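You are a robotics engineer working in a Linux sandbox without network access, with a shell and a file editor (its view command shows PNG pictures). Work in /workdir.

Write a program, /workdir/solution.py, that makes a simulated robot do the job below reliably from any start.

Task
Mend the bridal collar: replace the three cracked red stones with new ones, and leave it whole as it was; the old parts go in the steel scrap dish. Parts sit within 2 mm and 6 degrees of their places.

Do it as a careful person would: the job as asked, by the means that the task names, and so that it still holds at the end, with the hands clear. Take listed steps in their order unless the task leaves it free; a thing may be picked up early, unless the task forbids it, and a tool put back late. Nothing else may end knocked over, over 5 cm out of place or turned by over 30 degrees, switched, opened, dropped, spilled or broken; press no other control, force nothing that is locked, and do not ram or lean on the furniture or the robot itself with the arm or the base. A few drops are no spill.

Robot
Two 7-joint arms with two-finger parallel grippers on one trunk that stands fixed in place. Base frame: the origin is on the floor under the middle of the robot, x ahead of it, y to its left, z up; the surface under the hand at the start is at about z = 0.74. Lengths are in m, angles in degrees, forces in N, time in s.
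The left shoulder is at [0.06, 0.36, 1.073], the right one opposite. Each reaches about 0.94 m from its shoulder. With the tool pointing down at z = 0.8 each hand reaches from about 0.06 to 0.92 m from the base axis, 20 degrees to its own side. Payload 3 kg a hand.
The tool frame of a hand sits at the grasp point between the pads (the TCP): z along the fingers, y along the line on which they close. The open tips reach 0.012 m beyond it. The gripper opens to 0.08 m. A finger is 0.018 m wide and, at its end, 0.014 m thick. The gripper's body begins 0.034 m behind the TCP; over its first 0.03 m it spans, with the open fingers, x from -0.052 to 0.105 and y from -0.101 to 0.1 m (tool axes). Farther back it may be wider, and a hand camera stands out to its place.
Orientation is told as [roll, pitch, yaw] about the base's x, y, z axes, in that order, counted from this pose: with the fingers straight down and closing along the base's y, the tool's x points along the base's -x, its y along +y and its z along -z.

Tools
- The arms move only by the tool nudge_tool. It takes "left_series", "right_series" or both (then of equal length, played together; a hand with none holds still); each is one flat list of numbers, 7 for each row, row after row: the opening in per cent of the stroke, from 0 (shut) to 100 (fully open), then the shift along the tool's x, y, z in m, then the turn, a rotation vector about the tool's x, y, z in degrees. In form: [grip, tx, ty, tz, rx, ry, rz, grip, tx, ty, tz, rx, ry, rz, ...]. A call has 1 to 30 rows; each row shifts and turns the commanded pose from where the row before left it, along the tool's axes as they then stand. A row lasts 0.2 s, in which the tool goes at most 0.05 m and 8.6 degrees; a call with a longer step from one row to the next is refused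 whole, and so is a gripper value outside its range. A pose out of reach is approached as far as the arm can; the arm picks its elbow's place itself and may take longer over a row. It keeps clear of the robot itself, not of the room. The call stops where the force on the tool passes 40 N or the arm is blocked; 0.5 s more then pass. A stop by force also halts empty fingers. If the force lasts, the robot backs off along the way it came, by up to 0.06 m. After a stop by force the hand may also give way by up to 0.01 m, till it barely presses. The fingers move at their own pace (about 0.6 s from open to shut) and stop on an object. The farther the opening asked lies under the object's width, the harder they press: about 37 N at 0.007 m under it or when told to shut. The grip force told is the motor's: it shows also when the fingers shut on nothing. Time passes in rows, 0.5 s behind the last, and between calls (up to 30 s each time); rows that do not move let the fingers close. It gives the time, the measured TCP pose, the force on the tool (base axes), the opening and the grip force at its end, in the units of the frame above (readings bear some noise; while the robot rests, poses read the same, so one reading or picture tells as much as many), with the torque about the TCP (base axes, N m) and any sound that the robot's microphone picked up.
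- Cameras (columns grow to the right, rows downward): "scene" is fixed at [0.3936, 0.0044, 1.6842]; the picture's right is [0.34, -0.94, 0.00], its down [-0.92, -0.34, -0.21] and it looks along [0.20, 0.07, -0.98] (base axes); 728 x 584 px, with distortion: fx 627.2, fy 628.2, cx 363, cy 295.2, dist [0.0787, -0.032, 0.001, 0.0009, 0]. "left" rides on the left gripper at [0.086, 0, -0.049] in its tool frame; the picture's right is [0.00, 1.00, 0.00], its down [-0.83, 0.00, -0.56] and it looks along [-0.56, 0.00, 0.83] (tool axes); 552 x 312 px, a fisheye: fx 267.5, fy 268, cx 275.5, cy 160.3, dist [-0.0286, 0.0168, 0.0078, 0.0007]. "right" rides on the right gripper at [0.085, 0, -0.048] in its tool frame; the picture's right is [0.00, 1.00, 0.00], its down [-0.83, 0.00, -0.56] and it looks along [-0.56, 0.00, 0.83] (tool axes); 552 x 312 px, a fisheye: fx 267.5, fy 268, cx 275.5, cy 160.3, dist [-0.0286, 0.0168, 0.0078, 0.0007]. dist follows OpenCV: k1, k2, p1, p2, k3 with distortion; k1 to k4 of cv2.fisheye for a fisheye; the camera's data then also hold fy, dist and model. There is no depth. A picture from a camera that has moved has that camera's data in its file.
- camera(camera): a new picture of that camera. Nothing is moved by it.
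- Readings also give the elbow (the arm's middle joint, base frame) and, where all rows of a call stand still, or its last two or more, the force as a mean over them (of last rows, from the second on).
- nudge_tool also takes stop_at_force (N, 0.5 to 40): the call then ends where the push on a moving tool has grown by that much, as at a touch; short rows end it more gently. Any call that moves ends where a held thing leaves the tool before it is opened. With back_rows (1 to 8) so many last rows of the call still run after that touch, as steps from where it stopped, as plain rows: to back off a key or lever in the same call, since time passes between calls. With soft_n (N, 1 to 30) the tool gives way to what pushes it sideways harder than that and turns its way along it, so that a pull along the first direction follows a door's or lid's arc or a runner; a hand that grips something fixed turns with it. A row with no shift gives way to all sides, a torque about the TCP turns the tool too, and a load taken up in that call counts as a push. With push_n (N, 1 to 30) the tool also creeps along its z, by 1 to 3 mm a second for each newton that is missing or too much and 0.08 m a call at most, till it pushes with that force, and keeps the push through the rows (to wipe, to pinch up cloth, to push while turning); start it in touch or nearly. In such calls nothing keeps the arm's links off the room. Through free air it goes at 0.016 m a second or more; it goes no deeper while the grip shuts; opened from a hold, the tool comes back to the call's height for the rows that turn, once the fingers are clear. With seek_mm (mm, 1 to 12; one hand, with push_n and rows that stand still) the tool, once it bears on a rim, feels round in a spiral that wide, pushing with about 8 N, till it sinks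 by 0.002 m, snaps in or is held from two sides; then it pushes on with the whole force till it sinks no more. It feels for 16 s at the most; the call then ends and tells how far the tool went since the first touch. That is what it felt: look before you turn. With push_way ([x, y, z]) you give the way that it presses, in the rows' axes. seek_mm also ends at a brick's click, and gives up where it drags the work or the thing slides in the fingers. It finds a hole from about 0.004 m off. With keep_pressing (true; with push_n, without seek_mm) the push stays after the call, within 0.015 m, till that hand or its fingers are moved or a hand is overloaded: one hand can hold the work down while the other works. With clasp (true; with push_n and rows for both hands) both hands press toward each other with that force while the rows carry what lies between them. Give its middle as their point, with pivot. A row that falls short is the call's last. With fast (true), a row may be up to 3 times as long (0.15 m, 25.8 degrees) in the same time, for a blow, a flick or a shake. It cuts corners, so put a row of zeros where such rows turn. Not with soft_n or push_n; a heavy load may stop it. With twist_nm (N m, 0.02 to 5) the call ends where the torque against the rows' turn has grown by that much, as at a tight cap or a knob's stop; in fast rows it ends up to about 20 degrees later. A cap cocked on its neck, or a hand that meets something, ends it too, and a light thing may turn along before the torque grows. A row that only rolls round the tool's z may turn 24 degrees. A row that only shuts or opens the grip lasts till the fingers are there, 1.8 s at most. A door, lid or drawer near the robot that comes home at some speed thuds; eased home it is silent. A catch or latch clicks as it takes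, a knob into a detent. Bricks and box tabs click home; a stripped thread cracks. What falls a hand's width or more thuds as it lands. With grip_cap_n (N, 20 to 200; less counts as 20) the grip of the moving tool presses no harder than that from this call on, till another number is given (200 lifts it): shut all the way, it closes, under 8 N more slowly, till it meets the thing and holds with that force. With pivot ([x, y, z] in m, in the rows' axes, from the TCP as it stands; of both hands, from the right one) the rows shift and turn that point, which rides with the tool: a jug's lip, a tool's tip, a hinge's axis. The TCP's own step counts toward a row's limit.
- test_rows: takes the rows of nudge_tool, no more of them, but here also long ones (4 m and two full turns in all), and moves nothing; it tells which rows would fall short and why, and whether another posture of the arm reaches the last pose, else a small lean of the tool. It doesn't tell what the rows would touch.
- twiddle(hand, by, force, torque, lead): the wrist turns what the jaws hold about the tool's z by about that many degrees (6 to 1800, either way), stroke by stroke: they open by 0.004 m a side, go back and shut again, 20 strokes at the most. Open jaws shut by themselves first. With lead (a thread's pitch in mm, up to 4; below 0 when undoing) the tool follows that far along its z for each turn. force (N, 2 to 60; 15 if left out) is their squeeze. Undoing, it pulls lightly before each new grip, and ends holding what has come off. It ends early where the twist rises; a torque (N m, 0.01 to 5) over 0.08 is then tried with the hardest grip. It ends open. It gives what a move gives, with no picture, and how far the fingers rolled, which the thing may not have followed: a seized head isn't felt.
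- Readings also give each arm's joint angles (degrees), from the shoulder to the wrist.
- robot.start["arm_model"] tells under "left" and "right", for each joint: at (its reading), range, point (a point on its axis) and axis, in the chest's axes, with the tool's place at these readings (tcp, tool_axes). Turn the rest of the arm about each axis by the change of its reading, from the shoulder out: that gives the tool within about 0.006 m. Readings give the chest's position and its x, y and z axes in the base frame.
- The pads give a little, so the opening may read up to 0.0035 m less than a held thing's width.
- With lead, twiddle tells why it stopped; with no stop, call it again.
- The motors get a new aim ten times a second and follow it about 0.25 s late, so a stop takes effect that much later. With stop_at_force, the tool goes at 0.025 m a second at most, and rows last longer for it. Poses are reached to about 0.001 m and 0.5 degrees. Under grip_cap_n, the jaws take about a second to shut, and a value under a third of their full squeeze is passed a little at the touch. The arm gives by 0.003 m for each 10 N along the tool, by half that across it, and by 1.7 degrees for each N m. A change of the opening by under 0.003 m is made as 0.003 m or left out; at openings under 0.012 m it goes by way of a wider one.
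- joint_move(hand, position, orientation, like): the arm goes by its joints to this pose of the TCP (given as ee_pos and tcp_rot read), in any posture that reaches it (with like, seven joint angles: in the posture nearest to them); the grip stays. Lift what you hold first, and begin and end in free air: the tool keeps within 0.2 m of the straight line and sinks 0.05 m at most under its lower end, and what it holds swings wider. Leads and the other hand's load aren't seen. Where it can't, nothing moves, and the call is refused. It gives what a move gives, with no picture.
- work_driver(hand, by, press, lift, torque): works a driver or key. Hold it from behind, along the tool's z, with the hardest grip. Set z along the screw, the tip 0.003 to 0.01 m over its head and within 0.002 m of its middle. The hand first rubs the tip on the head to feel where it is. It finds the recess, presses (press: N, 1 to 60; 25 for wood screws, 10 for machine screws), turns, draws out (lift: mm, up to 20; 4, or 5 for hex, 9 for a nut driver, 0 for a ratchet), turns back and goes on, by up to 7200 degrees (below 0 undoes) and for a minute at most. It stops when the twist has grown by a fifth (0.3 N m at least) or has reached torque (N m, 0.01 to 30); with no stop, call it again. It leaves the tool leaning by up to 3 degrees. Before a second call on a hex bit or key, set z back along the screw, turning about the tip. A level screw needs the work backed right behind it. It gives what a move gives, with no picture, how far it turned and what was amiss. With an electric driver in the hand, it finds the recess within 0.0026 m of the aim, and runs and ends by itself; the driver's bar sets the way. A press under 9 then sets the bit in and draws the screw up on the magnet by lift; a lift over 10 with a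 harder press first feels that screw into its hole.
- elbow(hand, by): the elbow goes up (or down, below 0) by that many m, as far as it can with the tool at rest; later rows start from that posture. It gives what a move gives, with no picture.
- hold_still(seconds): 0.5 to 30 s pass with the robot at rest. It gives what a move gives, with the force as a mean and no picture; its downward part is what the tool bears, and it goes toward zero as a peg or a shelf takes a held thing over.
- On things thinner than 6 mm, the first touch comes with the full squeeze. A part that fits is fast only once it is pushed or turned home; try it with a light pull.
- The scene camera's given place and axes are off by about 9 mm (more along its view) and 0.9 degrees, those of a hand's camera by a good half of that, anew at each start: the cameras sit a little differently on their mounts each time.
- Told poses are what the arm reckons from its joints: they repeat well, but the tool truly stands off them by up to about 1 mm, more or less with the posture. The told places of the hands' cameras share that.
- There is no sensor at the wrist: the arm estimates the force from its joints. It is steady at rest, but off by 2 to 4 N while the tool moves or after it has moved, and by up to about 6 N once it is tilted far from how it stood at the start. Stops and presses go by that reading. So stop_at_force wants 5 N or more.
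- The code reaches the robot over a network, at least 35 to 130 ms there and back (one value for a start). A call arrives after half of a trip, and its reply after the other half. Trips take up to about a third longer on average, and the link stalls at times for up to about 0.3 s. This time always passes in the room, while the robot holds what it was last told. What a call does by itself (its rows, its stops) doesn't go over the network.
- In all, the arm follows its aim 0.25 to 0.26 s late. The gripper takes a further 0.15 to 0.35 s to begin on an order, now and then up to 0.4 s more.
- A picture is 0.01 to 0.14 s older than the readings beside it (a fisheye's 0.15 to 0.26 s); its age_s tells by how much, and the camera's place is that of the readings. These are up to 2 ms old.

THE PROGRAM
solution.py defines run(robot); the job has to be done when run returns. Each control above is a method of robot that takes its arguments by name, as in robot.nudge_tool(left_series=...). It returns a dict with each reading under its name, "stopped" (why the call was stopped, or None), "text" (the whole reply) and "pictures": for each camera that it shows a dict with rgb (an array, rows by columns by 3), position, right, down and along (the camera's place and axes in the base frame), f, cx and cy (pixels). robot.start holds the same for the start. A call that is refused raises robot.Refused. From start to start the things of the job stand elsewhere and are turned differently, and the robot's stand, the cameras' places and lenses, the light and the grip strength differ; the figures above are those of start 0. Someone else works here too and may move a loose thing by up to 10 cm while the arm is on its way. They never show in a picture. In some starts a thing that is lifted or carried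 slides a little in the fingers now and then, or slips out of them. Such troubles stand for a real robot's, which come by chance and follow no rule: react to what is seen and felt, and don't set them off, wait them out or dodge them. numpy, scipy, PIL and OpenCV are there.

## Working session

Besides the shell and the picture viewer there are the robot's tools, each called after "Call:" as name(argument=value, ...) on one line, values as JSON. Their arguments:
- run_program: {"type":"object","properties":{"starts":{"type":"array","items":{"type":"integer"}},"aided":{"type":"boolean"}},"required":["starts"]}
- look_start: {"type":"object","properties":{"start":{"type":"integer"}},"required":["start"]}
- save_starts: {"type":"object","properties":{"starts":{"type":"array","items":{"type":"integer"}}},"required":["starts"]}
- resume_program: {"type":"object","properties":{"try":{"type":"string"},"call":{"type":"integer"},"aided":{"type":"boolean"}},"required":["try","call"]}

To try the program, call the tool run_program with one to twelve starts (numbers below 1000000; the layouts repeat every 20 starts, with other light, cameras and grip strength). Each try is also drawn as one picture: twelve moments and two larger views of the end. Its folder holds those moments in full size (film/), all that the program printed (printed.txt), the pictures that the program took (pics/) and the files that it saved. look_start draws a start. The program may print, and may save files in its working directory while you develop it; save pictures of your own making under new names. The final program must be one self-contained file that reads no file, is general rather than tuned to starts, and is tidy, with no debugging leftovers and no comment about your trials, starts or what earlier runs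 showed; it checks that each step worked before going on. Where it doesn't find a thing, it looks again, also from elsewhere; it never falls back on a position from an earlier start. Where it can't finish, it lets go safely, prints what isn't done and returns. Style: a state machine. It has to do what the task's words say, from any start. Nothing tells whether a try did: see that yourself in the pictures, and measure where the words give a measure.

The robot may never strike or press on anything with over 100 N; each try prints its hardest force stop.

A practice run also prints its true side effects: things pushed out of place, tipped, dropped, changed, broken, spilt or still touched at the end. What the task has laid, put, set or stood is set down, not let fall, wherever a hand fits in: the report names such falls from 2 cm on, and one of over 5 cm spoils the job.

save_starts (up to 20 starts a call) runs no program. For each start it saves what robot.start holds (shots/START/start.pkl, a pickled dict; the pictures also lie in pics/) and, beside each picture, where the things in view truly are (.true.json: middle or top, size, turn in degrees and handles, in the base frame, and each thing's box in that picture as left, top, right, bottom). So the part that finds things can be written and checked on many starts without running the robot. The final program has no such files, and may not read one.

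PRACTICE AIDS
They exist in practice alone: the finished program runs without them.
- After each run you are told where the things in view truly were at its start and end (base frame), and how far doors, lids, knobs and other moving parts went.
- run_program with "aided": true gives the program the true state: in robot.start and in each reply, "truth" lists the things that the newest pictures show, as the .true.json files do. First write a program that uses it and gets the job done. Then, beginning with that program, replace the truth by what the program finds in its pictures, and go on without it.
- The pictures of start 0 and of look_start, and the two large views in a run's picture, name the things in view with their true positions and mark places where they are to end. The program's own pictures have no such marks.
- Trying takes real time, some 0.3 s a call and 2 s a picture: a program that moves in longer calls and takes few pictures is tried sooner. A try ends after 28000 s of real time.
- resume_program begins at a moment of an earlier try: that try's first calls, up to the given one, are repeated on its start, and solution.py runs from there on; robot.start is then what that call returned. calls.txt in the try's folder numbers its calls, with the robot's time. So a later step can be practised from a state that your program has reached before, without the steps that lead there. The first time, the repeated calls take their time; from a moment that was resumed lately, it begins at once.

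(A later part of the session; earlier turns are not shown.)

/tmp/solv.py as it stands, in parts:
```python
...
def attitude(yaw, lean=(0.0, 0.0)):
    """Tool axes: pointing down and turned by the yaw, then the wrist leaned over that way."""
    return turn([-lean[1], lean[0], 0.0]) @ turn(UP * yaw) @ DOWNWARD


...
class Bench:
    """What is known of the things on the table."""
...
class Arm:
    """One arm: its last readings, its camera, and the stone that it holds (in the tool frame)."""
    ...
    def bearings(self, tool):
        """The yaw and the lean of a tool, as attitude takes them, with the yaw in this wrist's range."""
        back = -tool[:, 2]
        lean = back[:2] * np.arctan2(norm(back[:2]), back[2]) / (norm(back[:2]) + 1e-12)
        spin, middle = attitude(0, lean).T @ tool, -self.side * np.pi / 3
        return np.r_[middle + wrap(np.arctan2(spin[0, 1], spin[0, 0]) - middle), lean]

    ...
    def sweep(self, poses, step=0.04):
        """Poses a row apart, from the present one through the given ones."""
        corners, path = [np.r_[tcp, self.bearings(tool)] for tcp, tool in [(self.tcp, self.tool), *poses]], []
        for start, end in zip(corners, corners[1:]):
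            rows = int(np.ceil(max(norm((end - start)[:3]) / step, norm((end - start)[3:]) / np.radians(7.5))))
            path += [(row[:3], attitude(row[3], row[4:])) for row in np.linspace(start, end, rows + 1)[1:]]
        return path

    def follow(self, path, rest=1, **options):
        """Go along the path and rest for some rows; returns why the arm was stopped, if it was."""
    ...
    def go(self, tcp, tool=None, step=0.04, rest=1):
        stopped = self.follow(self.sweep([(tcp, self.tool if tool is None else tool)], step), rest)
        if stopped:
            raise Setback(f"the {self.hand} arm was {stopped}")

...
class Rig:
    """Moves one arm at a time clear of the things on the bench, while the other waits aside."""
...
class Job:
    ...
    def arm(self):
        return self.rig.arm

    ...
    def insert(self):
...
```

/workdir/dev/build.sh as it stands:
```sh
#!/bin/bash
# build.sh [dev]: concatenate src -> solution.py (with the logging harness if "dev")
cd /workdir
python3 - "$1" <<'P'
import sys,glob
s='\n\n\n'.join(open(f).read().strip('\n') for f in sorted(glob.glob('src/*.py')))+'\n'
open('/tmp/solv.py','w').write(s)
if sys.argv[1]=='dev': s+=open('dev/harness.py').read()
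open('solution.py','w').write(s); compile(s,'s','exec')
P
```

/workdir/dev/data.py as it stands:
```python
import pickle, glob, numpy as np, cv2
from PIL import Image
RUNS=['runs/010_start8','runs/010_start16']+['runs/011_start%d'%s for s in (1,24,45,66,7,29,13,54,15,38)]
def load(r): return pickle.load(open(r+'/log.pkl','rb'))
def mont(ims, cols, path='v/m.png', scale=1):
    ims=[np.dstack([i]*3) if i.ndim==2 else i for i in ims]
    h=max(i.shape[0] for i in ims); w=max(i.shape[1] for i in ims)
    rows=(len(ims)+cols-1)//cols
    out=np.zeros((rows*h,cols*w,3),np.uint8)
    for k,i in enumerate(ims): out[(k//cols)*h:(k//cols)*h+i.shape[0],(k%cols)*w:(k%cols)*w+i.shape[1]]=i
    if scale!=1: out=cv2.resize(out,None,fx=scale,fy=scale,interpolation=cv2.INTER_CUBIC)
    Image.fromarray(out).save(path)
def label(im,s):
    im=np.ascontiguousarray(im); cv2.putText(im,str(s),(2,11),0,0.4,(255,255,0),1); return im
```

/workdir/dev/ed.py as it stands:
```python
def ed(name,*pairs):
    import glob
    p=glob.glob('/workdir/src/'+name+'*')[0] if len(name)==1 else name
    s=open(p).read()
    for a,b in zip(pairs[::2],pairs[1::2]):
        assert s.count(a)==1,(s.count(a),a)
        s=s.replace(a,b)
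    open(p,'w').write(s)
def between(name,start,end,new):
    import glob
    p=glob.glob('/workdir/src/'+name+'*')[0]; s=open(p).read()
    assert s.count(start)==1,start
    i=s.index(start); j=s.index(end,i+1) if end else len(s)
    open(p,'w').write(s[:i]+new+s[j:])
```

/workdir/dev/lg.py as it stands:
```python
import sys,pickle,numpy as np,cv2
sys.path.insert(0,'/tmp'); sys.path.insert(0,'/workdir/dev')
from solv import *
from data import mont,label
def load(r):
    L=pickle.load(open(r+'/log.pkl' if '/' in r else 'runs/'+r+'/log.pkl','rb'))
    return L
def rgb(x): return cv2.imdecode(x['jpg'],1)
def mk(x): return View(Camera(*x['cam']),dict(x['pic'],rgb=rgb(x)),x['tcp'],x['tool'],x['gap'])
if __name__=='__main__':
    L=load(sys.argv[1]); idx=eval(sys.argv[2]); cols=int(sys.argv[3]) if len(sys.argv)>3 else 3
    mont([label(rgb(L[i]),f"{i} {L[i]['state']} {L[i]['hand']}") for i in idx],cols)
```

Call:
run_program(starts=[8,1,16], aided=true)

```text
start 8: the program ran to its end; ended at 742 s after 529 calls; force stops 0; side effects: none; picture: runs/013_start8/film.png
truly, at the start (base frame, m): bridal collar middle [0.662, 0.062, 0.752], turned -93.0 degrees; red stone middle [0.683, 0.149, 0.76], turned -93.0 degrees; white stone middle [0.65, 0.143, 0.76], turned -93.0 degrees; red stone middle [0.479, 0.206, 0.748], turned 34.0 degrees; green stone middle [0.602, 0.098, 0.76], turned -93.0 degrees; red stone middle [0.613, 0.165, 0.758], turned 37.0 degrees; green stone middle [0.599, 0.032, 0.76], turned -93.0 degrees; red stone middle [0.616, 0.003, 0.76], turned -93.0 degrees; white stone middle [0.642, -0.017, 0.76], turned -93.0 degrees; red stone middle [0.52, 0.357, 0.757], turned 29.0 degrees; cracked red stone middle [0.621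, 0.125, 0.76], turned -93.0 degrees; cracked red stone middle [0.594, 0.065, 0.76], turned -93.0 degrees; cracked red stone middle [0.675, -0.026, 0.76], turned -93.0 degrees; dish top [0.59, -0.151, 0.753], turned -91.0 degrees; pink stone middle [0.58, 0.259, 0.765], turned 89.0 degrees; steel scrap dish middle [0.59, -0.151, 0.758], turned -91.0 degrees
truly, at the end (base frame, m): bridal collar middle [0.663, 0.06, 0.752], turned -92.0 degrees; red stone middle [0.683, 0.147, 0.76], turned -92.0 degrees; white stone middle [0.65, 0.141, 0.76], turned -92.0 degrees; red stone middle [0.479, 0.206, 0.748], turned 34.0 degrees; green stone middle [0.602, 0.095, 0.76], turned -92.0 degrees; red stone middle [0.613, 0.165, 0.758], turned 37.0 degrees; green stone middle [0.6, 0.029, 0.76], turned -92.0 degrees; red stone middle [0.617, 0.001, 0.76], turned -92.0 degrees; white stone middle [0.643, -0.02, 0.76], turned -92.0 degrees; red stone middle [0.621, 0.123, 0.76], turned 73.0 degrees; cracked red stone middle [0.595, -0.151, 0.761], turned 133.0 degrees; cracked red stone middle [0.594, 0.063, 0.76], turned -92.0 degrees; cracked red stone middle [0.676, -0.029, 0.76], turned -92.0 degrees; dish top [0.59, -0.151, 0.753], turned -91.0 degrees; pink stone middle [0.58, 0.259, 0.765], turned 89.0 degrees; stone holder middle [0.6, 0.259, 0.755], turned -91.0 degrees
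Scrap: the stone doesn't show in the dish.
Pick: the stone isn't where it was.
Pick: the stone isn't where it was.
Pick: the stone isn't where it was.
Pick: the stone isn't where it was.
Pick: the stone isn't where it was.
Pick: the stone isn't where it was.
Pick: the stone isn't where it was.
Pick: the stone isn't where it was.
Pick: the stone isn't where it was.
Pick: the stone isn't where it was.
Pick: the stone isn't where it was.
Pick: the stone isn't where it was.
Pick: the stone isn't where it was.
Pick: the stone isn't where it was.
Pick: the stone isn't where it was.
Pick: the stone isn't where it was.
Pick: the stone isn't where it was.
Pick: the stone isn't where it was.
Pick: the stone isn't where it was.
Pick: the stone isn't where it was.
Not done: 0 of 3 cracked stones are in the dish; slots still to be mended: {4: 'cracked', 8: 'cracked'}.

start 1: the program ran to its end; ended at 302 s after 246 calls; force stops 1, the hardest at 56 N; side effects: pressed on wallx- with the arm or base; picture: runs/013_start1/film.png
truly, at the start (base frame, m): bridal collar middle [0.706, 0.084, 0.752], turned -83.0 degrees; red stone middle [0.711, 0.173, 0.76], turned -83.0 degrees; white stone middle [0.679, 0.162, 0.76], turned -83.0 degrees; red stone middle [0.656, 0.432, 0.748], turned 177.0 degrees; green stone middle [0.64, 0.109, 0.76], turned -83.0 degrees; red stone middle [0.738, 0.331, 0.757], turned 90.0 degrees; green stone middle [0.648, 0.044, 0.76], turned -83.0 degrees; red stone middle [0.67, 0.018, 0.76], turned -83.0 degrees; white stone middle [0.699, 0.002, 0.76], turned -83.0 degrees; red stone middle [0.671, 0.378, 0.757], turned -103.0 degrees; cracked red stone middle [0.654, 0.139, 0.76], turned -83.0 degrees; cracked red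 stone middle [0.637, 0.075, 0.76], turned -83.0 degrees; cracked red stone middle [0.733, -0.001, 0.76], turned -83.0 degrees; dish top [0.64, -0.118, 0.753], turned -91.0 degrees; steel scrap dish middle [0.64, -0.118, 0.758], turned -91.0 degrees; pink stone middle [0.631, 0.292, 0.765], turned 89.0 degrees
truly, at the end (base frame, m): bridal collar middle [0.706, 0.084, 0.752], turned -83.0 degrees; red stone middle [0.711, 0.173, 0.76], turned -83.0 degrees; white stone middle [0.679, 0.162, 0.76], turned -83.0 degrees; red stone middle [0.656, 0.432, 0.748], turned 177.0 degrees; green stone middle [0.64, 0.109, 0.76], turned -83.0 degrees; red stone middle [0.478, -0.008, 0.748], turned 98.0 degrees; green stone middle [0.648, 0.044, 0.76], turned -83.0 degrees; red stone middle [0.67, 0.018, 0.76], turned -83.0 degrees; white stone middle [0.699, 0.002, 0.76], turned -83.0 degrees; red stone middle [0.671, 0.378, 0.757], turned -103.0 degrees; cracked red stone middle [0.654, 0.139, 0.76], turned -83.0 degrees; cracked red stone middle [0.637, 0.075, 0.76], turned -83.0 degrees; cracked red stone middle [0.733, -0.001, 0.76], turned -83.0 degrees; dish top [0.64, -0.118, 0.753], turned -91.0 degrees; steel scrap dish middle [0.64, -0.118, 0.758], turned -91.0 degrees; pink stone middle [0.631, 0.292, 0.765], turned 89.0 degrees
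w the measured one).
Survey: the right hand didn't arrive (stopped in row 2 (right hand): the arm was blocked; the commanded pose is now the measured one).
Survey: the right hand didn't arrive (stopped in row 4 (right hand): the arm was blocked; the commanded pose is now the measured one).
Survey: the right hand didn't arrive (stopped in row 2 (right hand): the arm was blocked; the commanded pose is now the measured one).
Survey: the right hand didn't arrive (stopped in row 2 (right hand): the arm was blocked (forearm on something outside); the commanded pose is now the measured one).
Survey: the right hand didn't arrive (stopped in row 2 (right hand): the arm was blocked (forearm on something outside); the commanded pose is now the measured one).
Survey: the right hand didn't arrive (stopped in row 2 (right hand): the arm was blocked (forearm on something outside); the commanded pose is now the measured one).
Survey: the right hand didn't arrive (stopped in row 2 (right hand): the arm was blocked (forearm on something outside); the commanded pose is now the measured one).
Survey: the right hand didn't arrive (stopped in row 2 (right hand): the arm was blocked (forearm on something outside); the commanded pose is now the measured one).
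Survey: the right hand didn't arrive (stopped in row 2 (right hand): the arm was blocked (forearm on something outside); the commanded pose is now the measured one).
Survey: the right hand didn't arrive (stopped in row 5 (right hand): the arm was blocked (forearm on something outside); the commanded pose is now the measured one).
Survey: the right hand didn't arrive (stopped in row 2 (right hand): the arm was blocked (forearm on something outside); the commanded pose is now the measured one).
Survey: the right hand didn't arrive (stopped in row 3 (right hand): the arm was blocked; the commanded pose is now the measured one).
Survey: the right hand didn't arrive (stopped in row 5 (right hand): the arm was blocked (forearm on something outside); the commanded pose is now the measured one).
Survey: the right hand didn't arrive (stopped in row 5 (right hand): the arm was blocked (forearm on something outside); the commanded pose is now the measured one).
Survey: the right hand didn't arrive (stopped in row 6 (right hand): the force on the tool passed its limit at 56 N (the readings are from after the stop); the commanded pose is now the measured one).
Not done: 0 of 3 cracked stones are in the dish; the collar wasn't inspected.

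start 16: the program ran to its end; ended at 1747 s after 1120 calls; force stops 0; side effects: none; picture: runs/013_start16/film.png
truly, at the start (base frame, m): bridal collar middle [0.758, -0.098, 0.752], turned -97.0 degrees; red stone middle [0.785, -0.012, 0.76], turned -97.0 degrees; white stone middle [0.752, -0.015, 0.76], turned -97.0 degrees; red stone middle [0.677, 0.195, 0.757], turned -44.0 degrees; green stone middle [0.7, -0.057, 0.76], turned -97.0 degrees; red stone middle [0.674, 0.238, 0.757], turned 36.0 degrees; green stone middle [0.692, -0.122, 0.76], turned -97.0 degrees; red stone middle [0.706, -0.152, 0.76], turned -97.0 degrees; white stone middle [0.731, -0.175, 0.76], turned -97.0 degrees; red stone middle [0.675, 0.04, 0.757], turned -121.0 degrees; cracked red stone middle [0.722, -0.031, 0.76], turned -97.0 degrees; cracked red stone middle [0.69, -0.089, 0.76], turned -97.0 degrees; cracked red stone middle [0.763, -0.187, 0.76], turned -97.0 degrees; dish top [0.696, -0.283, 0.753], turned -89.0 degrees; steel scrap dish middle [0.696, -0.283, 0.758], turned -89.0 degrees; pink stone middle [0.669, 0.127, 0.765], turned 91.0 degrees
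truly, at the end (base frame, m): bridal collar middle [0.758, -0.098, 0.752], turned -97.0 degrees; red stone middle [0.785, -0.012, 0.76], turned -97.0 degrees; white stone middle [0.752, -0.015, 0.76], turned -97.0 degrees; red stone middle [0.677, 0.195, 0.757], turned -44.0 degrees; green stone middle [0.7, -0.057, 0.76], turned -97.0 degrees; red stone middle [0.524, 0.068, 0.748], turned -32.0 degrees; green stone middle [0.692, -0.122, 0.76], turned -97.0 degrees; red stone middle [0.706, -0.152, 0.76], turned -97.0 degrees; white stone middle [0.731, -0.175, 0.76], turned -97.0 degrees; red stone middle [0.527, -0.03, 0.748], turned -159.0 degrees; cracked red stone middle [0.722, -0.031, 0.76], turned -97.0 degrees; cracked red stone middle [0.69, -0.089, 0.76], turned -97.0 degrees; cracked red stone middle [0.763, -0.187, 0.76], turned -97.0 degrees; dish top [0.696, -0.283, 0.753], turned -89.0 degrees; steel scrap dish middle [0.696, -0.283, 0.758], turned -89.0 degrees; boxed cuff middle [0.665, 0.645, 0.774], turned 0.0 degrees
Examine: no stone lies where one was expected.
Insert: the right hand has no room or no reach there.
Insert: the right hand has no room or no reach there.
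Insert: the right hand has no room or no reach there.
Insert: the right hand has no room or no reach there.
Insert: the right hand has no room or no reach there.
Insert: the right hand has no room or no reach there.
Insert: the right hand has no room or no reach there.
Insert: the right hand has no room or no reach there.
Insert: the right hand has no room or no reach there.
Insert: the right hand has no room or no reach there.
Insert: the right hand has no room or no reach there.
Insert: the right hand has no room or no reach there.
Insert: the right hand has no room or no reach there.
Insert: the right hand has no room or no reach there.
Insert: the right hand has no room or no reach there.
Insert: the right hand has no room or no reach there.
Insert: the right hand has no room or no reach there.
Insert: the right hand has no room or no reach there.
Insert: the right hand has no room or no reach there.
Insert: the right hand has no room or no reach there.
Not done: 0 of 3 cracked stones are in the dish; slots still to be mended: {0: 'empty', 2: 'empty', 4: 'cracked', 8: 'empty'}.
```

```bash
cd /workdir; for s in 1 8 16; do echo == $s; head -42 runs/013_start$s/out.txt | cut -c1-250; done
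```

```text
== 1
SURVEY t=0.0 #0 left
CALIBRATE t=11.4 #4 right
CALIBRATE t=27.4 #11 right
SURVEY t=48.8 #18 left
    board [682.6, 84.0, -27.4] collar [723.8, 88.0, 3266.9] dish [640.5, -116.5, -33.0] block [650.0, 294.5, -24.0] [] loose [[745.6, 334.5, 757.0], [642.1, 295.5, 769.0], [684.1, 276.0, 769.0], [652.6, 427.5, 748.0], [672.1, 378.0, 757.0]]
INSPECT t=61.6 #22 right
    {0: 'sound', 2: 'cracked', 4: 'cracked', 6: 'sound', 8: 'empty'} 0
EXAMINE t=89.4 #33 right
    fit #35 ([737.7, 332.0, 757.7], 0, 'new', np.float64(0.1)) true ('red stone', [738.0, 331.0, 757.0], 0)
PICK t=99.3 #36 left
    follow #36 [-0.1, 0.1, 0.0] true ([0.3, -1.0, 0.0], 0)
    lower left [737.7, 332.0, 766.0] off [-0.4, -0.4, -0.1] yaw/lean [0.0, -0.0, -0.0] held None F [-0.5, 0.0, -0.7] q [-21.5, 52.3, 27.3, 93.2, -32.9, 42.5, 21.6]
STAGE t=109.8 #37 left
    lower left [483.0, 189.5, 757.0] off [-0.1, -0.5, -0.4] yaw/lean [-0.0, -0.0, -0.0] held [-0.4, 0.0, 9.0] F [-0.6, -0.3, 0.8] q [-10.7, 29.4, 25.1, 140.0, -44.6, 17.5, 54.5]
EXAMINE t=121.5 #37 left
    fit #39 ([483.5, 187.6, 747.3], 0, 'new', np.float64(0.01)) true ('red stone', [483.0, 188.0, 748.0], 0)
PICK t=131.5 #40 right
    follow #40 [0.1, -0.1, 0.0] true ([-0.5, 0.4, 0.0], 0)
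    lower right [483.6, 187.5, 757.0] off [0.3, -0.1, 0.4] yaw/lean [30.0, -0.0, 0.0] held None F [-0.7, 0.0, -1.0] q [-95.9, -60.8, 140.9, 87.2, 46.4, 49.0, -2.0]
INSERT t=142.7 #41 right
    track #41 8 [0, 3, 4, 5, 6, 7, 8] moved 2.2 err [[-0.3, 1.5]]
  !! SETBACK INSERT the slot isn't empty #41
RECOVER t=145.1 #42 right
STAGE t=146.1 #42 right
    154.3 [] stopped in row 8 (right hand): the force on the tool changed by as much as  [478.5, -10.6, 758.5] [-1.8, 0.4, -0.3] gap 0.0165
    lower right [478.2, -10.3, 757.4] off [0.3, -0.3, 1.1] yaw/lean [30.0, -0.0, -0.0] held [0.3, 0.0, 9.4] F [-1.8, 0.4, -0.3] q [-95.6, -44.3, 139.2, 121.8, 54.3, 34.1, -26.1]
SURVEY t=157.3 #42 right
    162.2 [] stopped in row 5 (right hand): the arm was blocked; the commanded pose is n [568.4, -246.5, 1007.4] [0.5, 1.7, -1.0] gap 0.08
  !! SETBACK SURVEY the right hand didn't arrive (stopped in row 5 (right hand): the arm was blocked; the commanded pose is now the measured one) #42
RECOVER t=162.2 #43 right
SURVEY t=163.8 #43 right
    board [682.6, 85.2, -26.6] collar [724.5, 86.8, 3269.9] dish [639.9, -118.3, -30.5] block [649.3, 289.4, -25.9] [] loose [[475.6, -13.8, 748.0], [787.6, 62.7, 757.0], [682.6, 274.2, 769.0], [642.1, 293.7, 769.0], [652.6, 428.7, 748.0], [672.1, 37
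INSPECT t=173.3 #47 left
    {0: 'sound', 2: 'cracked', 4: 'cracked', 6: 'sound', 8: 'empty'} 0
EXAMINE t=197.6 #58 right
    fit #60 ([478.2, -10.5, 748.2], 0, 'new', np.float64(0.01)) true ('red stone', [478.0, -10.0, 748.0], 0)
PICK t=203.8 #61 right
    follow #61 [-0.2, -0.4, 0.0] true ([-0.2, 0.5, 0.0], 0)
    lower right [477.9, -11.0, 757.0] off [-0.7, 0.4, 0.3] yaw/lean [20.0, -0.0, -0.0] held None F [-2.9, 0.5, -0.5] q [-5.7, 45.1, 41.8, 121.7, -55.8, 34.9, 56.9]
INSERT t=215.4 #62 right
    track #62 8 [0, 3, 4, 5, 6, 7, 8] moved 0.6 err [[-0.1, 0.1]]
  !! SETBACK INSERT the slot isn't empty #62
== 8
SURVEY t=0.0 #0 left
CALIBRATE t=11.3 #4 right
CALIBRATE t=27.6 #11 right
SURVEY t=49.2 #18 left
    board [632.8, 54.0, -22.1] collar [681.8, 62.6, 3101.6] dish [590.2, -148.8, -12.5] block [598.5, 261.8, -17.1] [] loose [[614.8, 166.5, 757.0], [589.3, 262.5, 769.0], [631.3, 243.0, 769.0], [521.8, 360.0, 757.0], [478.3, 204.0, 748.0]]
INSPECT t=62.7 #22 right
    {0: 'sound', 2: 'cracked', 4: 'cracked', 6: 'sound', 8: 'cracked'} 0
PULL t=89.0 #32 right
    track #32 2 [2, 3, 4, 5, 6, 7] moved 1.5 err [[-0.1, 0.5], [-0.5, 1.0]]
    lower left [621.9, 124.4, 768.5] off [-0.7, 0.5, 0.2] yaw/lean [43.0, 0.0, -0.0] held None F [0.4, 0.6, 0.8] q [-12.3, 46.5, 35.2, 109.6, -42.7, 38.2, 92.9]
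    106.4 ['heard: pop']  [623.1, 121.7, 772.7] [0.1, -0.7, -1.0] gap 0.0173
    track #33 2 [3, 4, 5, 6, 7] moved 1.0 err [[-0.0, -0.7], [0.5, 0.0]]
SCRAP t=109.4 #34 left
    lower left [595.2, -150.7, 770.3] off [0.5, -0.1, 1.3] yaw/lean [-91.0, 0.0, -0.0] held [-0.1, -0.0, 9.3] F [1.3, 0.2, 3.7] q [10.6, 73.3, 52.3, 70.5, -58.4, 63.1, -23.4]
  !! SETBACK SCRAP the stone doesn't show in the dish #35
RECOVER t=127.4 #36 left
SURVEY t=129.5 #36 left
    board [632.4, 53.1, -21.6] collar [682.5, 59.9, 3100.1] dish [589.1, -147.6, -30.5] block [598.0, 257.7, -23.4] [] loose [[588.9, 264.6, 769.0], [612.9, 167.1, 757.0], [630.9, 245.1, 769.0], [518.4, 359.1, 757.0], [476.4, 206.1, 748.0]]
EXAMINE t=139.7 #40 right
    fit #42 ([614.1, 164.9, 757.8], 144, 'unknown', 0.0) true ('red stone', [613.0, 165.0, 758.0], 138)
PICK t=151.9 #43 left
    follow #43 False true ([-1.1, 0.1, 0.2], 138)
  !! SETBACK PICK the stone isn't where it was #43
RECOVER t=155.8 #44 left
SURVEY t=158.8 #44 left
    board [631.9, 53.6, -22.4] collar [682.2, 60.6, 3102.7] dish [597.8, -150.5, -16.9] block [597.8, 261.0, -18.9] [] loose [[613.9, 166.1, 757.0], [588.4, 259.1, 769.0], [628.9, 239.6, 769.0], [520.9, 358.1, 757.0], [475.9, 206.6, 748.0]]
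EXAMINE t=169.6 #48 right
    fit #50 ([613.7, 164.4, 757.8], 140, 'unknown', 0.0) true ('red stone', [613.0, 165.0, 758.0], 138)
PICK t=180.8 #51 left
    follow #51 False true ([-0.7, 0.6, 0.3], 138)
  !! SETBACK PICK the stone isn't where it was #51
RECOVER t=184.1 #52 left
SURVEY t=186.3 #52 left
    board [632.9, 52.9, -20.8] collar [683.1, 60.0, 3102.4] dish [589.4, -150.3, -29.1] block [598.3, 261.4, -15.3] [] loose [[613.4, 165.4, 757.0], [589.4, 264.4, 769.0], [631.4, 244.9, 769.0], [518.9, 357.4, 757.0], [476.9, 204.4, 748.0]]
EXAMINE t=197.5 #56 right
    fit #58 ([613.8, 164.8, 758.1], 143, 'unknown', 0.0) true ('red stone', [613.0, 165.0, 758.0], 138)
PICK t=208.5 #59 left
    follow #59 False true ([-0.8, 0.2, 0.2], 138)
  !! SETBACK PICK the stone isn't where it was #59
RECOVER t=212.4 #60 left
SURVEY t=214.3 #60 left
    board [632.3, 53.1, -23.1] collar [682.7, 60.4, 3100.5] dish [589.4, -150.1, -21.4] block [598.3, 261.0, -16.9] [] loose [[612.8, 164.1, 757.0], [588.8, 260.1, 769.0], [521.3, 359.1, 757.0], [630.8, 240.6, 769.0], [477.8, 204.6, 748.0]]
== 16
SURVEY t=0.0 #0 left
CALIBRATE t=11.9 #4 right
CALIBRATE t=27.8 #11 right
SURVEY t=49.3 #18 left
    board [729.9, -76.5, 19.4] collar [777.1, -99.9, 3017.0] dish [694.8, -276.2, 24.3] block [688.4, 130.5, 12.8] [] loose [[678.9, 238.5, 748.0], [681.9, 195.0, 757.0], [680.4, 123.0, 769.0], [723.9, 105.0, 769.0], [672.9, 42.0, 757.0]]
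INSPECT t=62.2 #22 right
    {0: 'empty', 2: 'empty', 4: 'cracked', 6: 'sound', 8: 'empty'} 0
EXAMINE t=80.1 #33 right
    fit #35 ([674.6, 238.1, 755.5], 0, 'new', np.float64(0.03)) true ('red stone', [674.0, 238.0, 757.0], 0)
PICK t=90.1 #36 left
    follow #36 [-1.5, -0.2, 0.0] true ([-0.6, -0.1, 1.5], 0)
    lower left [673.0, 237.9, 764.5] off [0.0, 0.6, 0.6] yaw/lean [-120.0, -0.0, 0.0] held None F [0.1, 1.0, -0.9] q [-21.5, 48.1, 33.6, 106.1, -41.2, 38.3, -83.1]
STAGE t=103.2 #37 left
    lower left [522.5, 169.6, 757.8] off [0.6, -0.8, -0.5] yaw/lean [0.0, 0.0, -0.0] held [-0.6, 0.0, 9.8] F [-0.2, 0.4, -1.8] q [6.1, 30.2, 13.2, 133.6, -21.7, 18.4, 38.2]
EXAMINE t=116.4 #37 left
    fit #39 None true ('red stone', [505.0, 85.0, 749.0], 90)
  !! SETBACK EXAMINE no stone lies where one was expected #39
RECOVER t=126.2 #40 right
SURVEY t=128.4 #40 right
    board [729.5, -77.0, 19.1] collar [775.0, -98.6, 3007.0] dish [702.6, -282.0, 16.2] block [688.8, 130.0, 7.6] [[689.0, 127.0, 755.0]] loose [[503.0, 77.5, 748.0], [677.0, 40.0, 757.0], [770.0, -183.5, 757.0], [672.5, 137.5, 769.0], [683.0, 212.5,
EXAMINE t=139.5 #44 left
    fit #46 ([506.1, 86.1, 750.6], 97, 'unknown', 0.0) true ('red stone', [505.0, 85.0, 749.0], 90)
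PICK t=151.3 #47 right
    follow #47 [1.0, 1.7, 0.0] true ([-1.1, -1.1, -0.4], 90)
    lower right [506.4, 84.8, 757.8] off [-0.3, -0.8, 0.2] yaw/lean [78.0, -4.0, -20.0] held None F [0.1, -0.3, -0.4] q [-97.6, -50.4, 142.0, 109.9, 84.4, 34.3, -93.8]
STAGE t=163.5 #48 right
    lower right [522.0, 73.9, 756.3] off [-0.2, -0.7, -0.5] yaw/lean [120.0, -20.0, 35.0] held [-0.8, -0.0, 9.5] F [-2.4, -0.8, -0.4] q [-81.9, -75.5, 122.6, 91.0, 26.0, 57.6, -77.7]
EXAMINE t=175.4 #48 right
    fit #50 ([523.7, 71.5, 748.3], 0, 'new', np.float64(0.0)) true ('red stone', [523.0, 71.0, 748.0], 0)
PICK t=182.7 #51 right
    follow #51 [0.1, -0.7, 0.0] true ([-0.7, -0.5, 0.0], 0)
    lower right [523.8, 70.8, 757.0] off [0.2, -0.5, -0.7] yaw/lean [20.0, -0.0, 0.0] held None F [-0.1, -0.8, 0.3] q [-86.7, -66.9, 122.9, 100.9, 69.3, 55.4, -14.3]
INSERT t=193.6 #52 right
  !! SETBACK INSERT the right hand has no room or no reach there #51
RECOVER t=193.6 #52 right
STAGE t=194.6 #52 right
    lower right [524.7, 69.1, 756.4] off [-0.2, 0.5, -0.0] yaw/lean [30.0, 0.0, -0.0] held [0.1, 0.0, 8.4] F [-0.7, -1.2, 3.7] q [-87.5, -66.0, 123.8, 101.0, 68.6, 54.8, -24.1]
SURVEY t=204.9 #52 right
    board [730.8, -76.7, 15.1] collar [777.8, -99.8, 3010.8] dish [702.3, -282.3, 13.4] block [689.6, 126.8, 23.5] [[689.0, 127.0, 755.0]] loose [[520.8, 64.3, 748.0], [678.3, 40.3, 757.0], [687.3, 206.8, 757.0], [727.8, 124.3, 769.0], [676.8, 133.3,
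EXAMINE t=215.4 #56 left
    fit #58 ([524.7, 69.7, 748.3], 0, 'new', np.float64(0.1)) true ('red stone', [523.0, 69.0, 748.0], 0)
PICK t=227.3 #59 right
```

View /workdir/runs/013_start1/film.png

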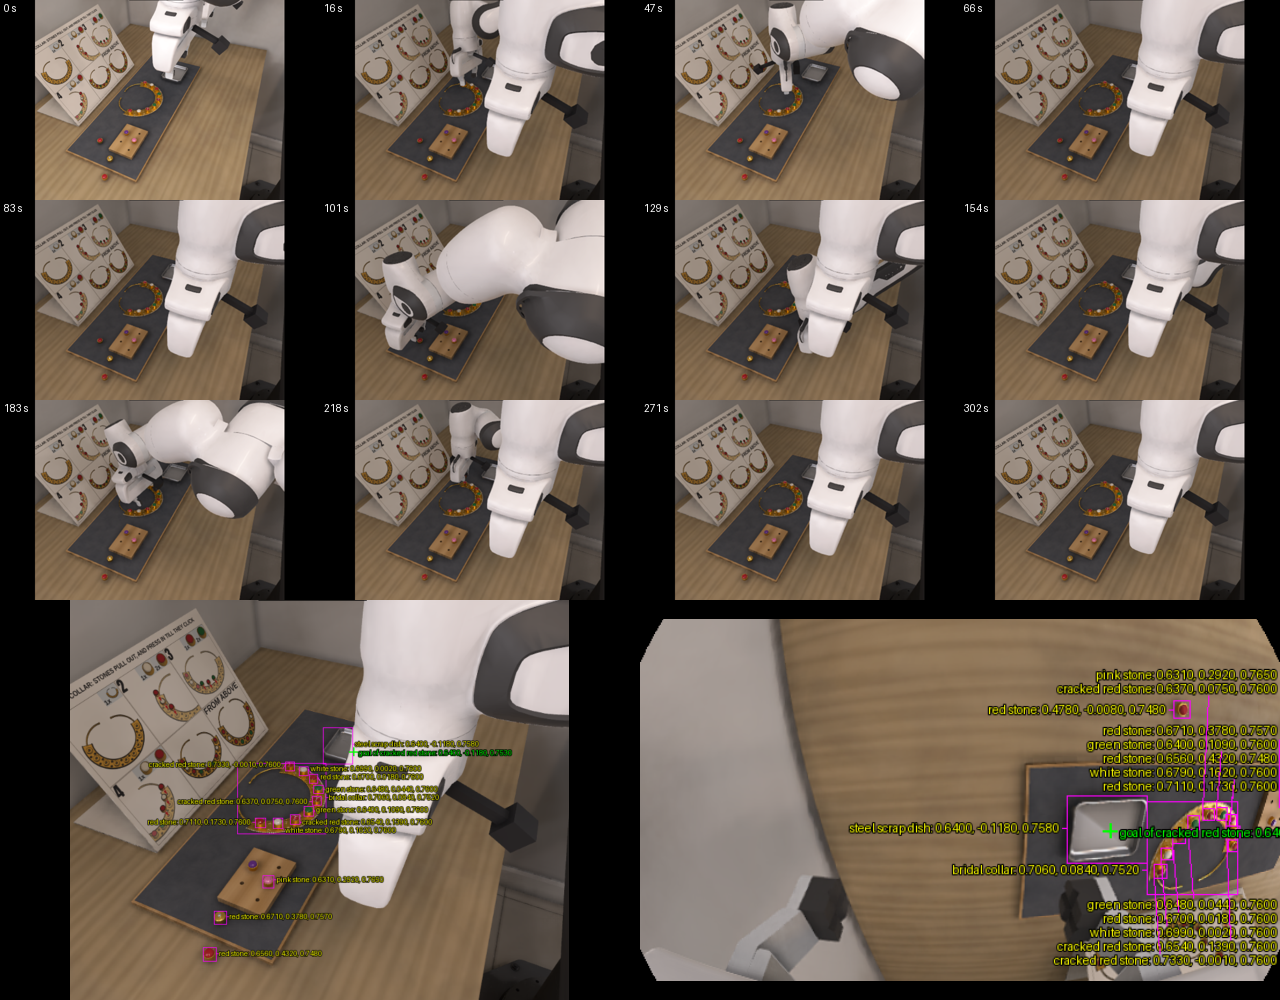

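```bash
cd /workdir; cat > dev/t15.py <<'E'
from lg import *
ims=[]
for r,idx in (('013_start8',[34,35,43,40,41,42]),('013_start1',[30,31]),('013_start16',[22,23,24,30])):
    L=load(r); ims+=[label(rgb(L[i]),f"{r} {i} {L[i]['state']} {L[i]['hand']}") for i in idx]
mont(ims,3)
E
python3 dev/t15.py; python3 - <<'E'
import glob,cv2,sys,numpy as np
sys.path.insert(0,'/workdir/dev')
from data import mont,label
from PIL import Image
ims=[]
for s in range(20):
    f=glob.glob(f'/workdir/shots/{s}/pics/*right.png')[0]
    ims.append(label(cv2.resize(np.array(Image.open(f).convert('RGB')),None,fx=0.6,fy=0.6),s))
mont(ims,5,'/workdir/v/n.png')
E
sed -n 42,70p runs/013_start1/out.txt | cut -c1-200
```

```text
  !! SETBACK INSERT the slot isn't empty #62
RECOVER t=217.6 #63 right
STAGE t=218.8 #63 right
    lower right [477.4, -9.8, 757.3] off [0.1, 0.6, -0.1] yaw/lean [30.0, -0.0, 0.0] held [-0.7, -0.0, 9.3] F [-0.7, -1.2, 0.8] q [-6.4, 45.9, 42.8, 121.3, -57.1, 35.9, 47.8]
SURVEY t=230.3 #63 right
    232.1 [] stopped in row 7 (right hand): the arm was blocked; the commanded pose is n [454.9, -147.8, 920.3] [-3.2, 0.6, 0.5] gap 0.0796
  !! SETBACK SURVEY the right hand didn't arrive (stopped in row 7 (right hand): the arm was blocked; the commanded pose is now the measured one) #62
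RECOVER t=232.1 #63 right
SURVEY t=233.6 #63 right
    234.4 [] stopped in row 2 (right hand): the arm was blocked (forearm on something ou [453.4, -147.8, 921.8] [0.0, 0.7, -0.3] gap 0.0796
  !! SETBACK SURVEY the right hand didn't arrive (stopped in row 2 (right hand): the arm was blocked (forearm on something outside); the commanded pose is now the measured one) #62
RECOVER t=234.4 #63 right
SURVEY t=236.0 #63 right
    236.8 [] stopped in row 2 (right hand): the arm was blocked; the commanded pose is n [453.0, -148.0, 924.3] [1.1, 0.1, -0.2] gap 0.0796
  !! SETBACK SURVEY the right hand didn't arrive (stopped in row 2 (right hand): the arm was blocked; the commanded pose is now the measured one) #62
RECOVER t=236.8 #63 right
SURVEY t=238.4 #63 right
    240.1 [] stopped in row 2 (right hand): the arm was blocked; the commanded pose is n [451.6, -148.6, 925.8] [0.0, 0.0, -0.5] gap 0.0796
  !! SETBACK SURVEY the right hand didn't arrive (stopped in row 2 (right hand): the arm was blocked; the commanded pose is now the measured one) #62
RECOVER t=240.1 #63 right
SURVEY t=241.7 #63 right
    242.9 [] stopped in row 4 (right hand): the arm was blocked; the commanded pose is n [446.2, -163.5, 954.5] [-0.8, 0.5, 0.4] gap 0.0796
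  !! SETBACK SURVEY the right hand didn't arrive (stopped in row 4 (right hand): the arm was blocked; the commanded pose is now the measured one) #62
RECOVER t=242.9 #63 right
SURVEY t=244.4 #63 right
    246.1 [] stopped in row 2 (right hand): the arm was blocked; the commanded pose is n [445.1, -163.2, 955.7] [0.8, 1.8, 0.3] gap 0.0796
  !! SETBACK SURVEY the right hand didn't arrive (stopped in row 2 (right hand): the arm was blocked; the commanded pose is now the measured one) #62
RECOVER t=246.1 #63 right
SURVEY t=247.6 #63 right
```

View /workdir/v/m.png

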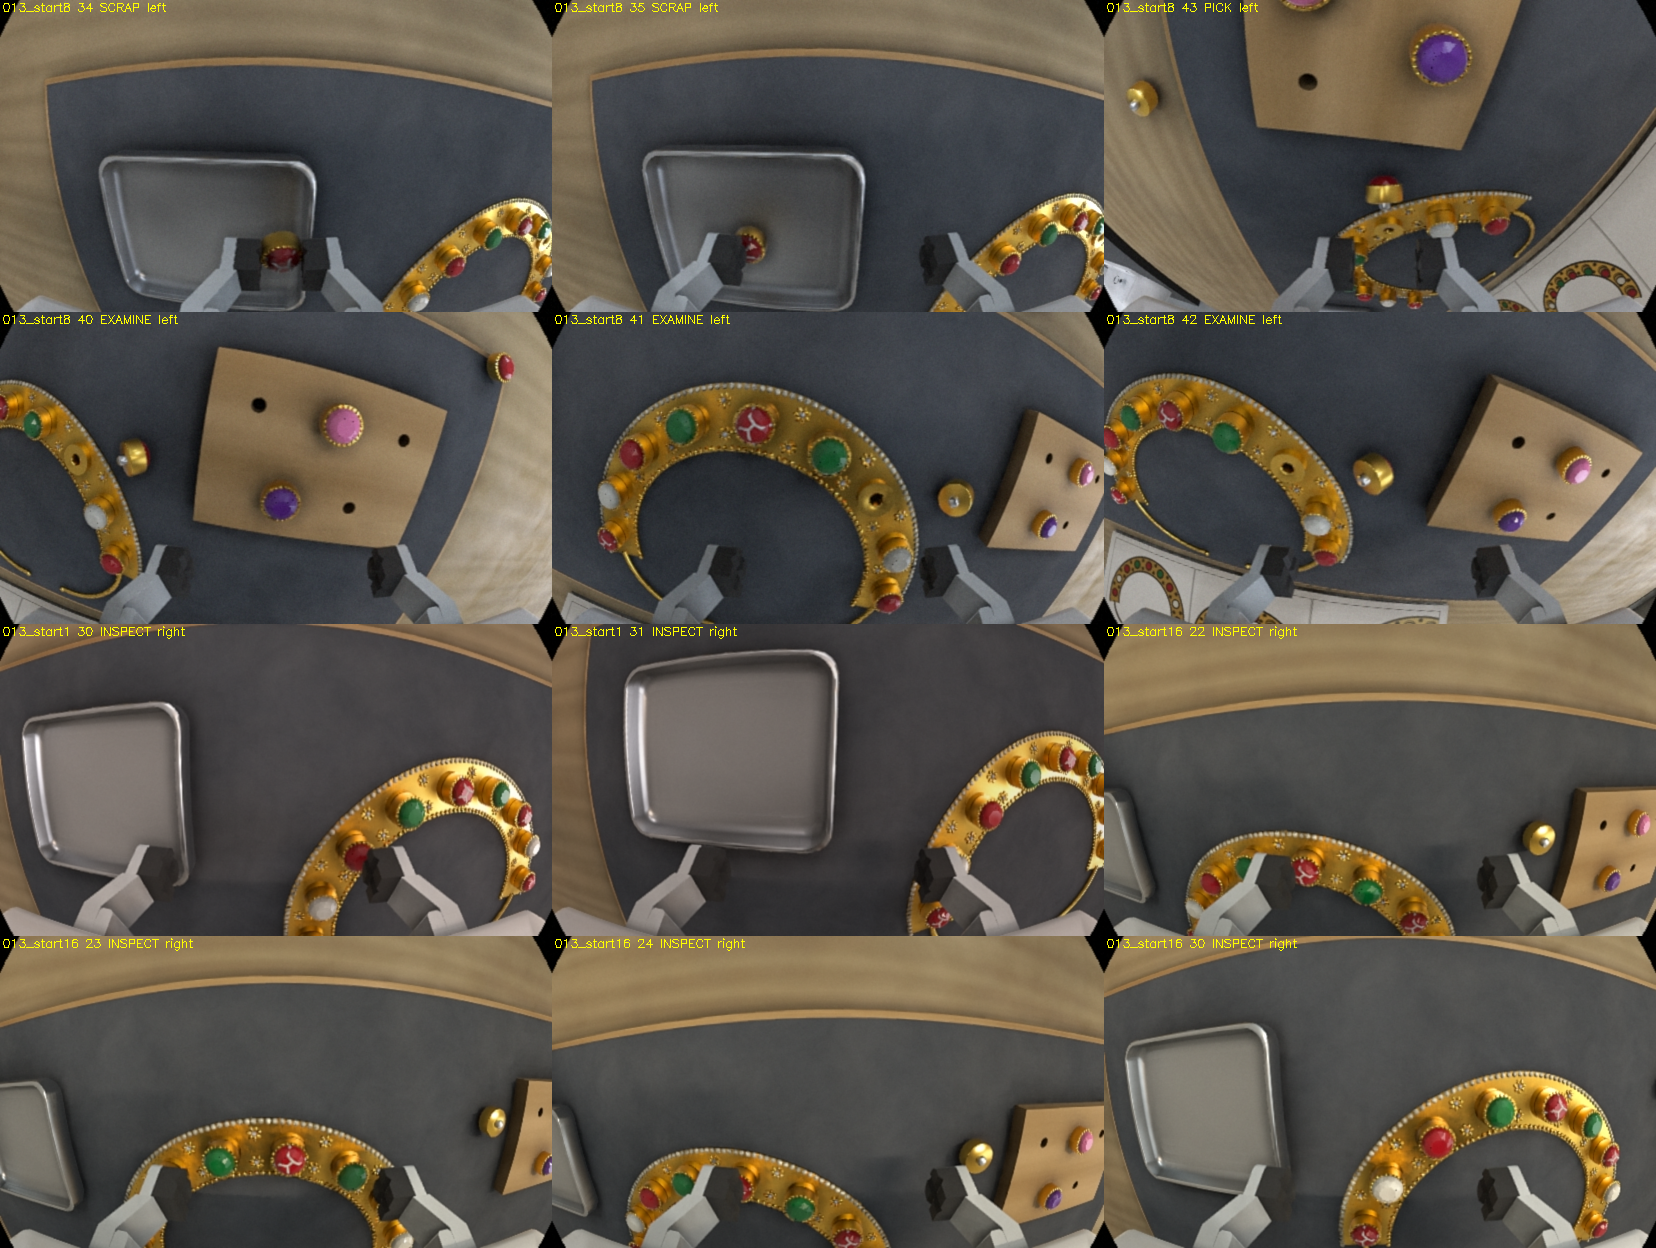

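View /workdir/v/n.png

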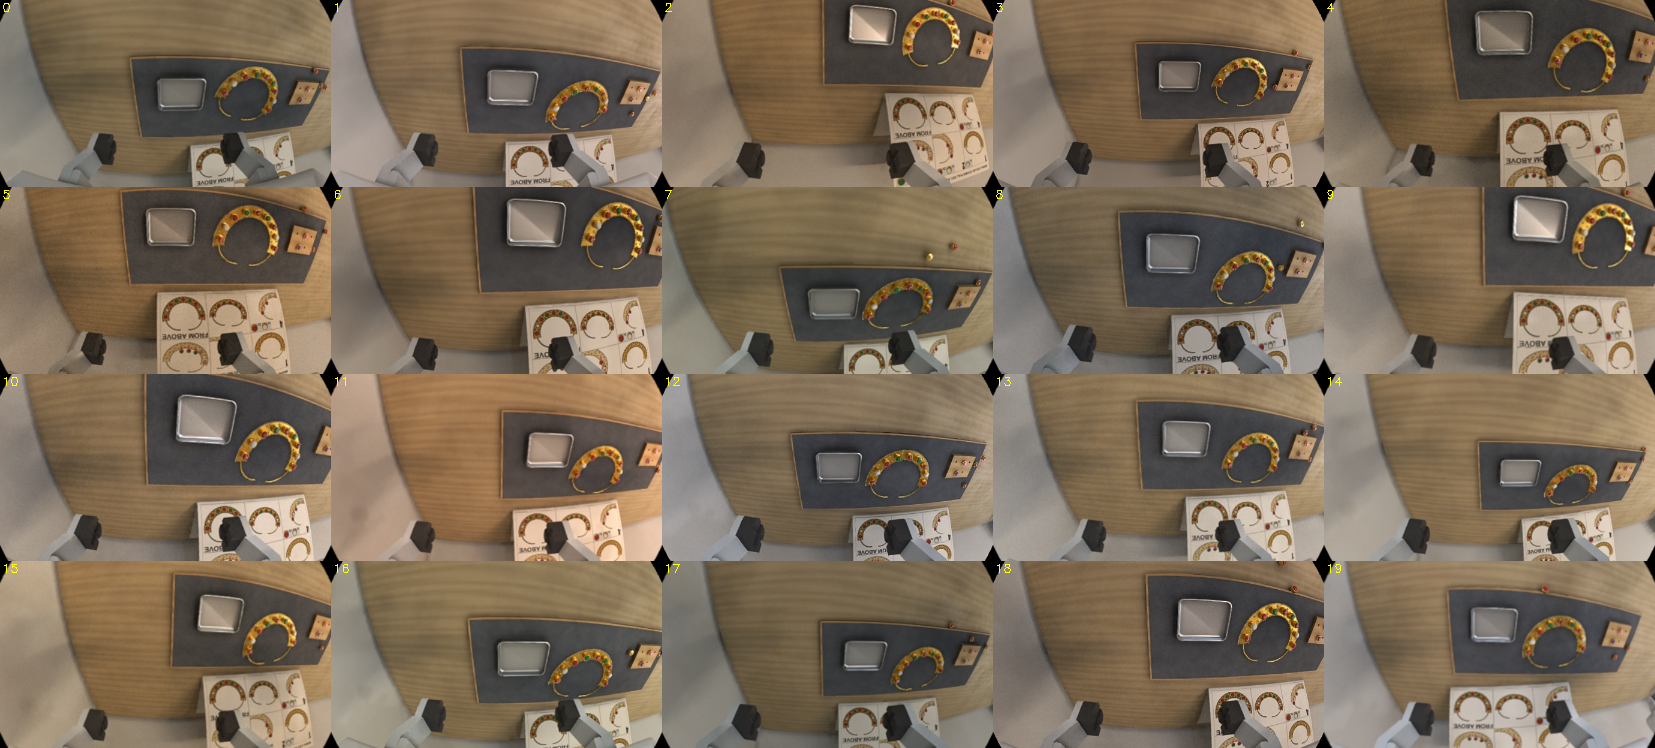

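```bash
cd /workdir; awk '$2>222 && $2<236' runs/013_start1/calls.txt; cat > /tmp/e.py <<'E'

def run(robot):
    b=Bench(); rig=Rig(robot,b); arm=rig.arm=rig.arms[1]
    last={}
    rd=Arm.read
    def read(s,r): rd(s,r); last['r']=r; print(r['time_s'],(s.tcp*1000).round(),np.degrees(s.bearings(s.tool)).round(),'el',r['right_elbow'],r['right_joint angles'],(r['stopped'] or '')[:60])
    Arm.read=read
    arm.read(robot.start)
    tool=attitude(0,np.radians([18,0])); tcp=np.array([0.44,-0.22,1.01])
    path=arm.sweep([(tcp,tool)])
    for i in range(0,len(path),2):
        if arm.follow(path[i:i+2],rest=0): break
    r=robot.elbow(hand='right',by=0.3); arm.read(r); print(r['text'][:300])
    r=robot.test_rows(right_series=[100,0,0,0.05,0,0,0]); print(r['text'][:400],r.keys())
    r=robot.test_rows(right_series=[100,-0.6,0,0,0,0,0]); print(r['text'][:400])
    r=robot.joint_move(hand='right',position=[0.42,-0.40,1.05],orientation=[0,0,0],like=[0,-20,0,140,0,55,0]); arm.read(r)
    for p,y in(((0.48,0.19,0.8),30),((0.48,-0.01,0.8),30),((0.42,-0.2,0.8),0),((0.6,-0.3,0.8),150),((0.42,-0.4,1.05),0)):
        arm.go(np.array(p),attitude(np.radians(y)))
        r=robot.elbow(hand='right',by=0.3); arm.read(r)
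E
cat /tmp/solv.py /tmp/e.py > solution.py
```

```text
171 223.6 s nudge_tool
172 225.1 s nudge_tool
173 227.3 s nudge_tool
174 228.5 s nudge_tool
175 230.3 s nudge_tool
176 232.1 s nudge_tool
177 232.9 s nudge_tool
178 233.6 s nudge_tool
179 234.4 s nudge_tool
180 235.2 s nudge_tool
```

Call:
resume_program(try="013_start1", call=175, aided=true)

```text
start 1: the program crashed; ended at 230 s after 0 calls; force stops 0; side effects: none; picture: runs/014_start1/film.png
truly, at the start (base frame, m): bridal collar middle [0.706, 0.084, 0.752], turned -83.0 degrees; red stone middle [0.711, 0.173, 0.76], turned -83.0 degrees; white stone middle [0.679, 0.162, 0.76], turned -83.0 degrees; red stone middle [0.656, 0.432, 0.748], turned 177.0 degrees; green stone middle [0.64, 0.109, 0.76], turned -83.0 degrees; red stone middle [0.738, 0.331, 0.757], turned 90.0 degrees; green stone middle [0.648, 0.044, 0.76], turned -83.0 degrees; red stone middle [0.67, 0.018, 0.76], turned -83.0 degrees; white stone middle [0.699, 0.002, 0.76], turned -83.0 degrees; red stone middle [0.671, 0.378, 0.757], turned -103.0 degrees; cracked red stone middle [0.654, 0.139, 0.76], turned -83.0 degrees; cracked red stone middle [0.637, 0.075, 0.76], turned -83.0 degrees; cracked red stone middle [0.733, -0.001, 0.76], turned -83.0 degrees; dish top [0.64, -0.118, 0.753], turned -91.0 degrees; steel scrap dish middle [0.64, -0.118, 0.758], turned -91.0 degrees; pink stone middle [0.631, 0.292, 0.765], turned 89.0 degrees
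truly, at the end (base frame, m): bridal collar middle [0.706, 0.084, 0.752], turned -83.0 degrees; red stone middle [0.711, 0.173, 0.76], turned -83.0 degrees; white stone middle [0.679, 0.162, 0.76], turned -83.0 degrees; red stone middle [0.656, 0.432, 0.748], turned 177.0 degrees; green stone middle [0.64, 0.109, 0.76], turned -83.0 degrees; red stone middle [0.478, -0.008, 0.748], turned 98.0 degrees; green stone middle [0.648, 0.044, 0.76], turned -83.0 degrees; red stone middle [0.67, 0.018, 0.76], turned -83.0 degrees; white stone middle [0.699, 0.002, 0.76], turned -83.0 degrees; red stone middle [0.671, 0.378, 0.757], turned -103.0 degrees; cracked red stone middle [0.654, 0.139, 0.76], turned -83.0 degrees; cracked red stone middle [0.637, 0.075, 0.76], turned -83.0 degrees; cracked red stone middle [0.733, -0.001, 0.76], turned -83.0 degrees; dish top [0.64, -0.118, 0.753], turned -91.0 degrees; steel scrap dish middle [0.64, -0.118, 0.758], turned -91.0 degrees; grey work board middle [0.685, 0.086, 0.744], turned -91.0 degrees
Traceback (most recent call last):
  File "solution.py", line 1252, in run
    b=Bench(); rig=Rig(robot,b); arm=rig.arm=rig.arms[1]
                   ~~~^^^^^^^^^
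  File "solution.py", line 743, in __init__
    self.arms, self.bench = [Arm(robot, hand) for hand in HANDS], bench
                             ~~~^^^^^^^^^^^^^
  File "solution.py", line 639, in __init__
    picture = robot.start["pictures"][hand]
              ~~~~~~~~~~~~~~~~~~~~~~~^^^^^^
KeyError: 'left'
```

```bash
cd /workdir/dev; python3 - <<'E'
from ed import *
ed('c','picture = robot.start["pictures"][hand]','picture = robot.camera(camera=hand)["pictures"][hand]')
E
cd ..; dev/build.sh; cat /tmp/solv.py /tmp/e.py > solution.py
```

```text
(no output)
```

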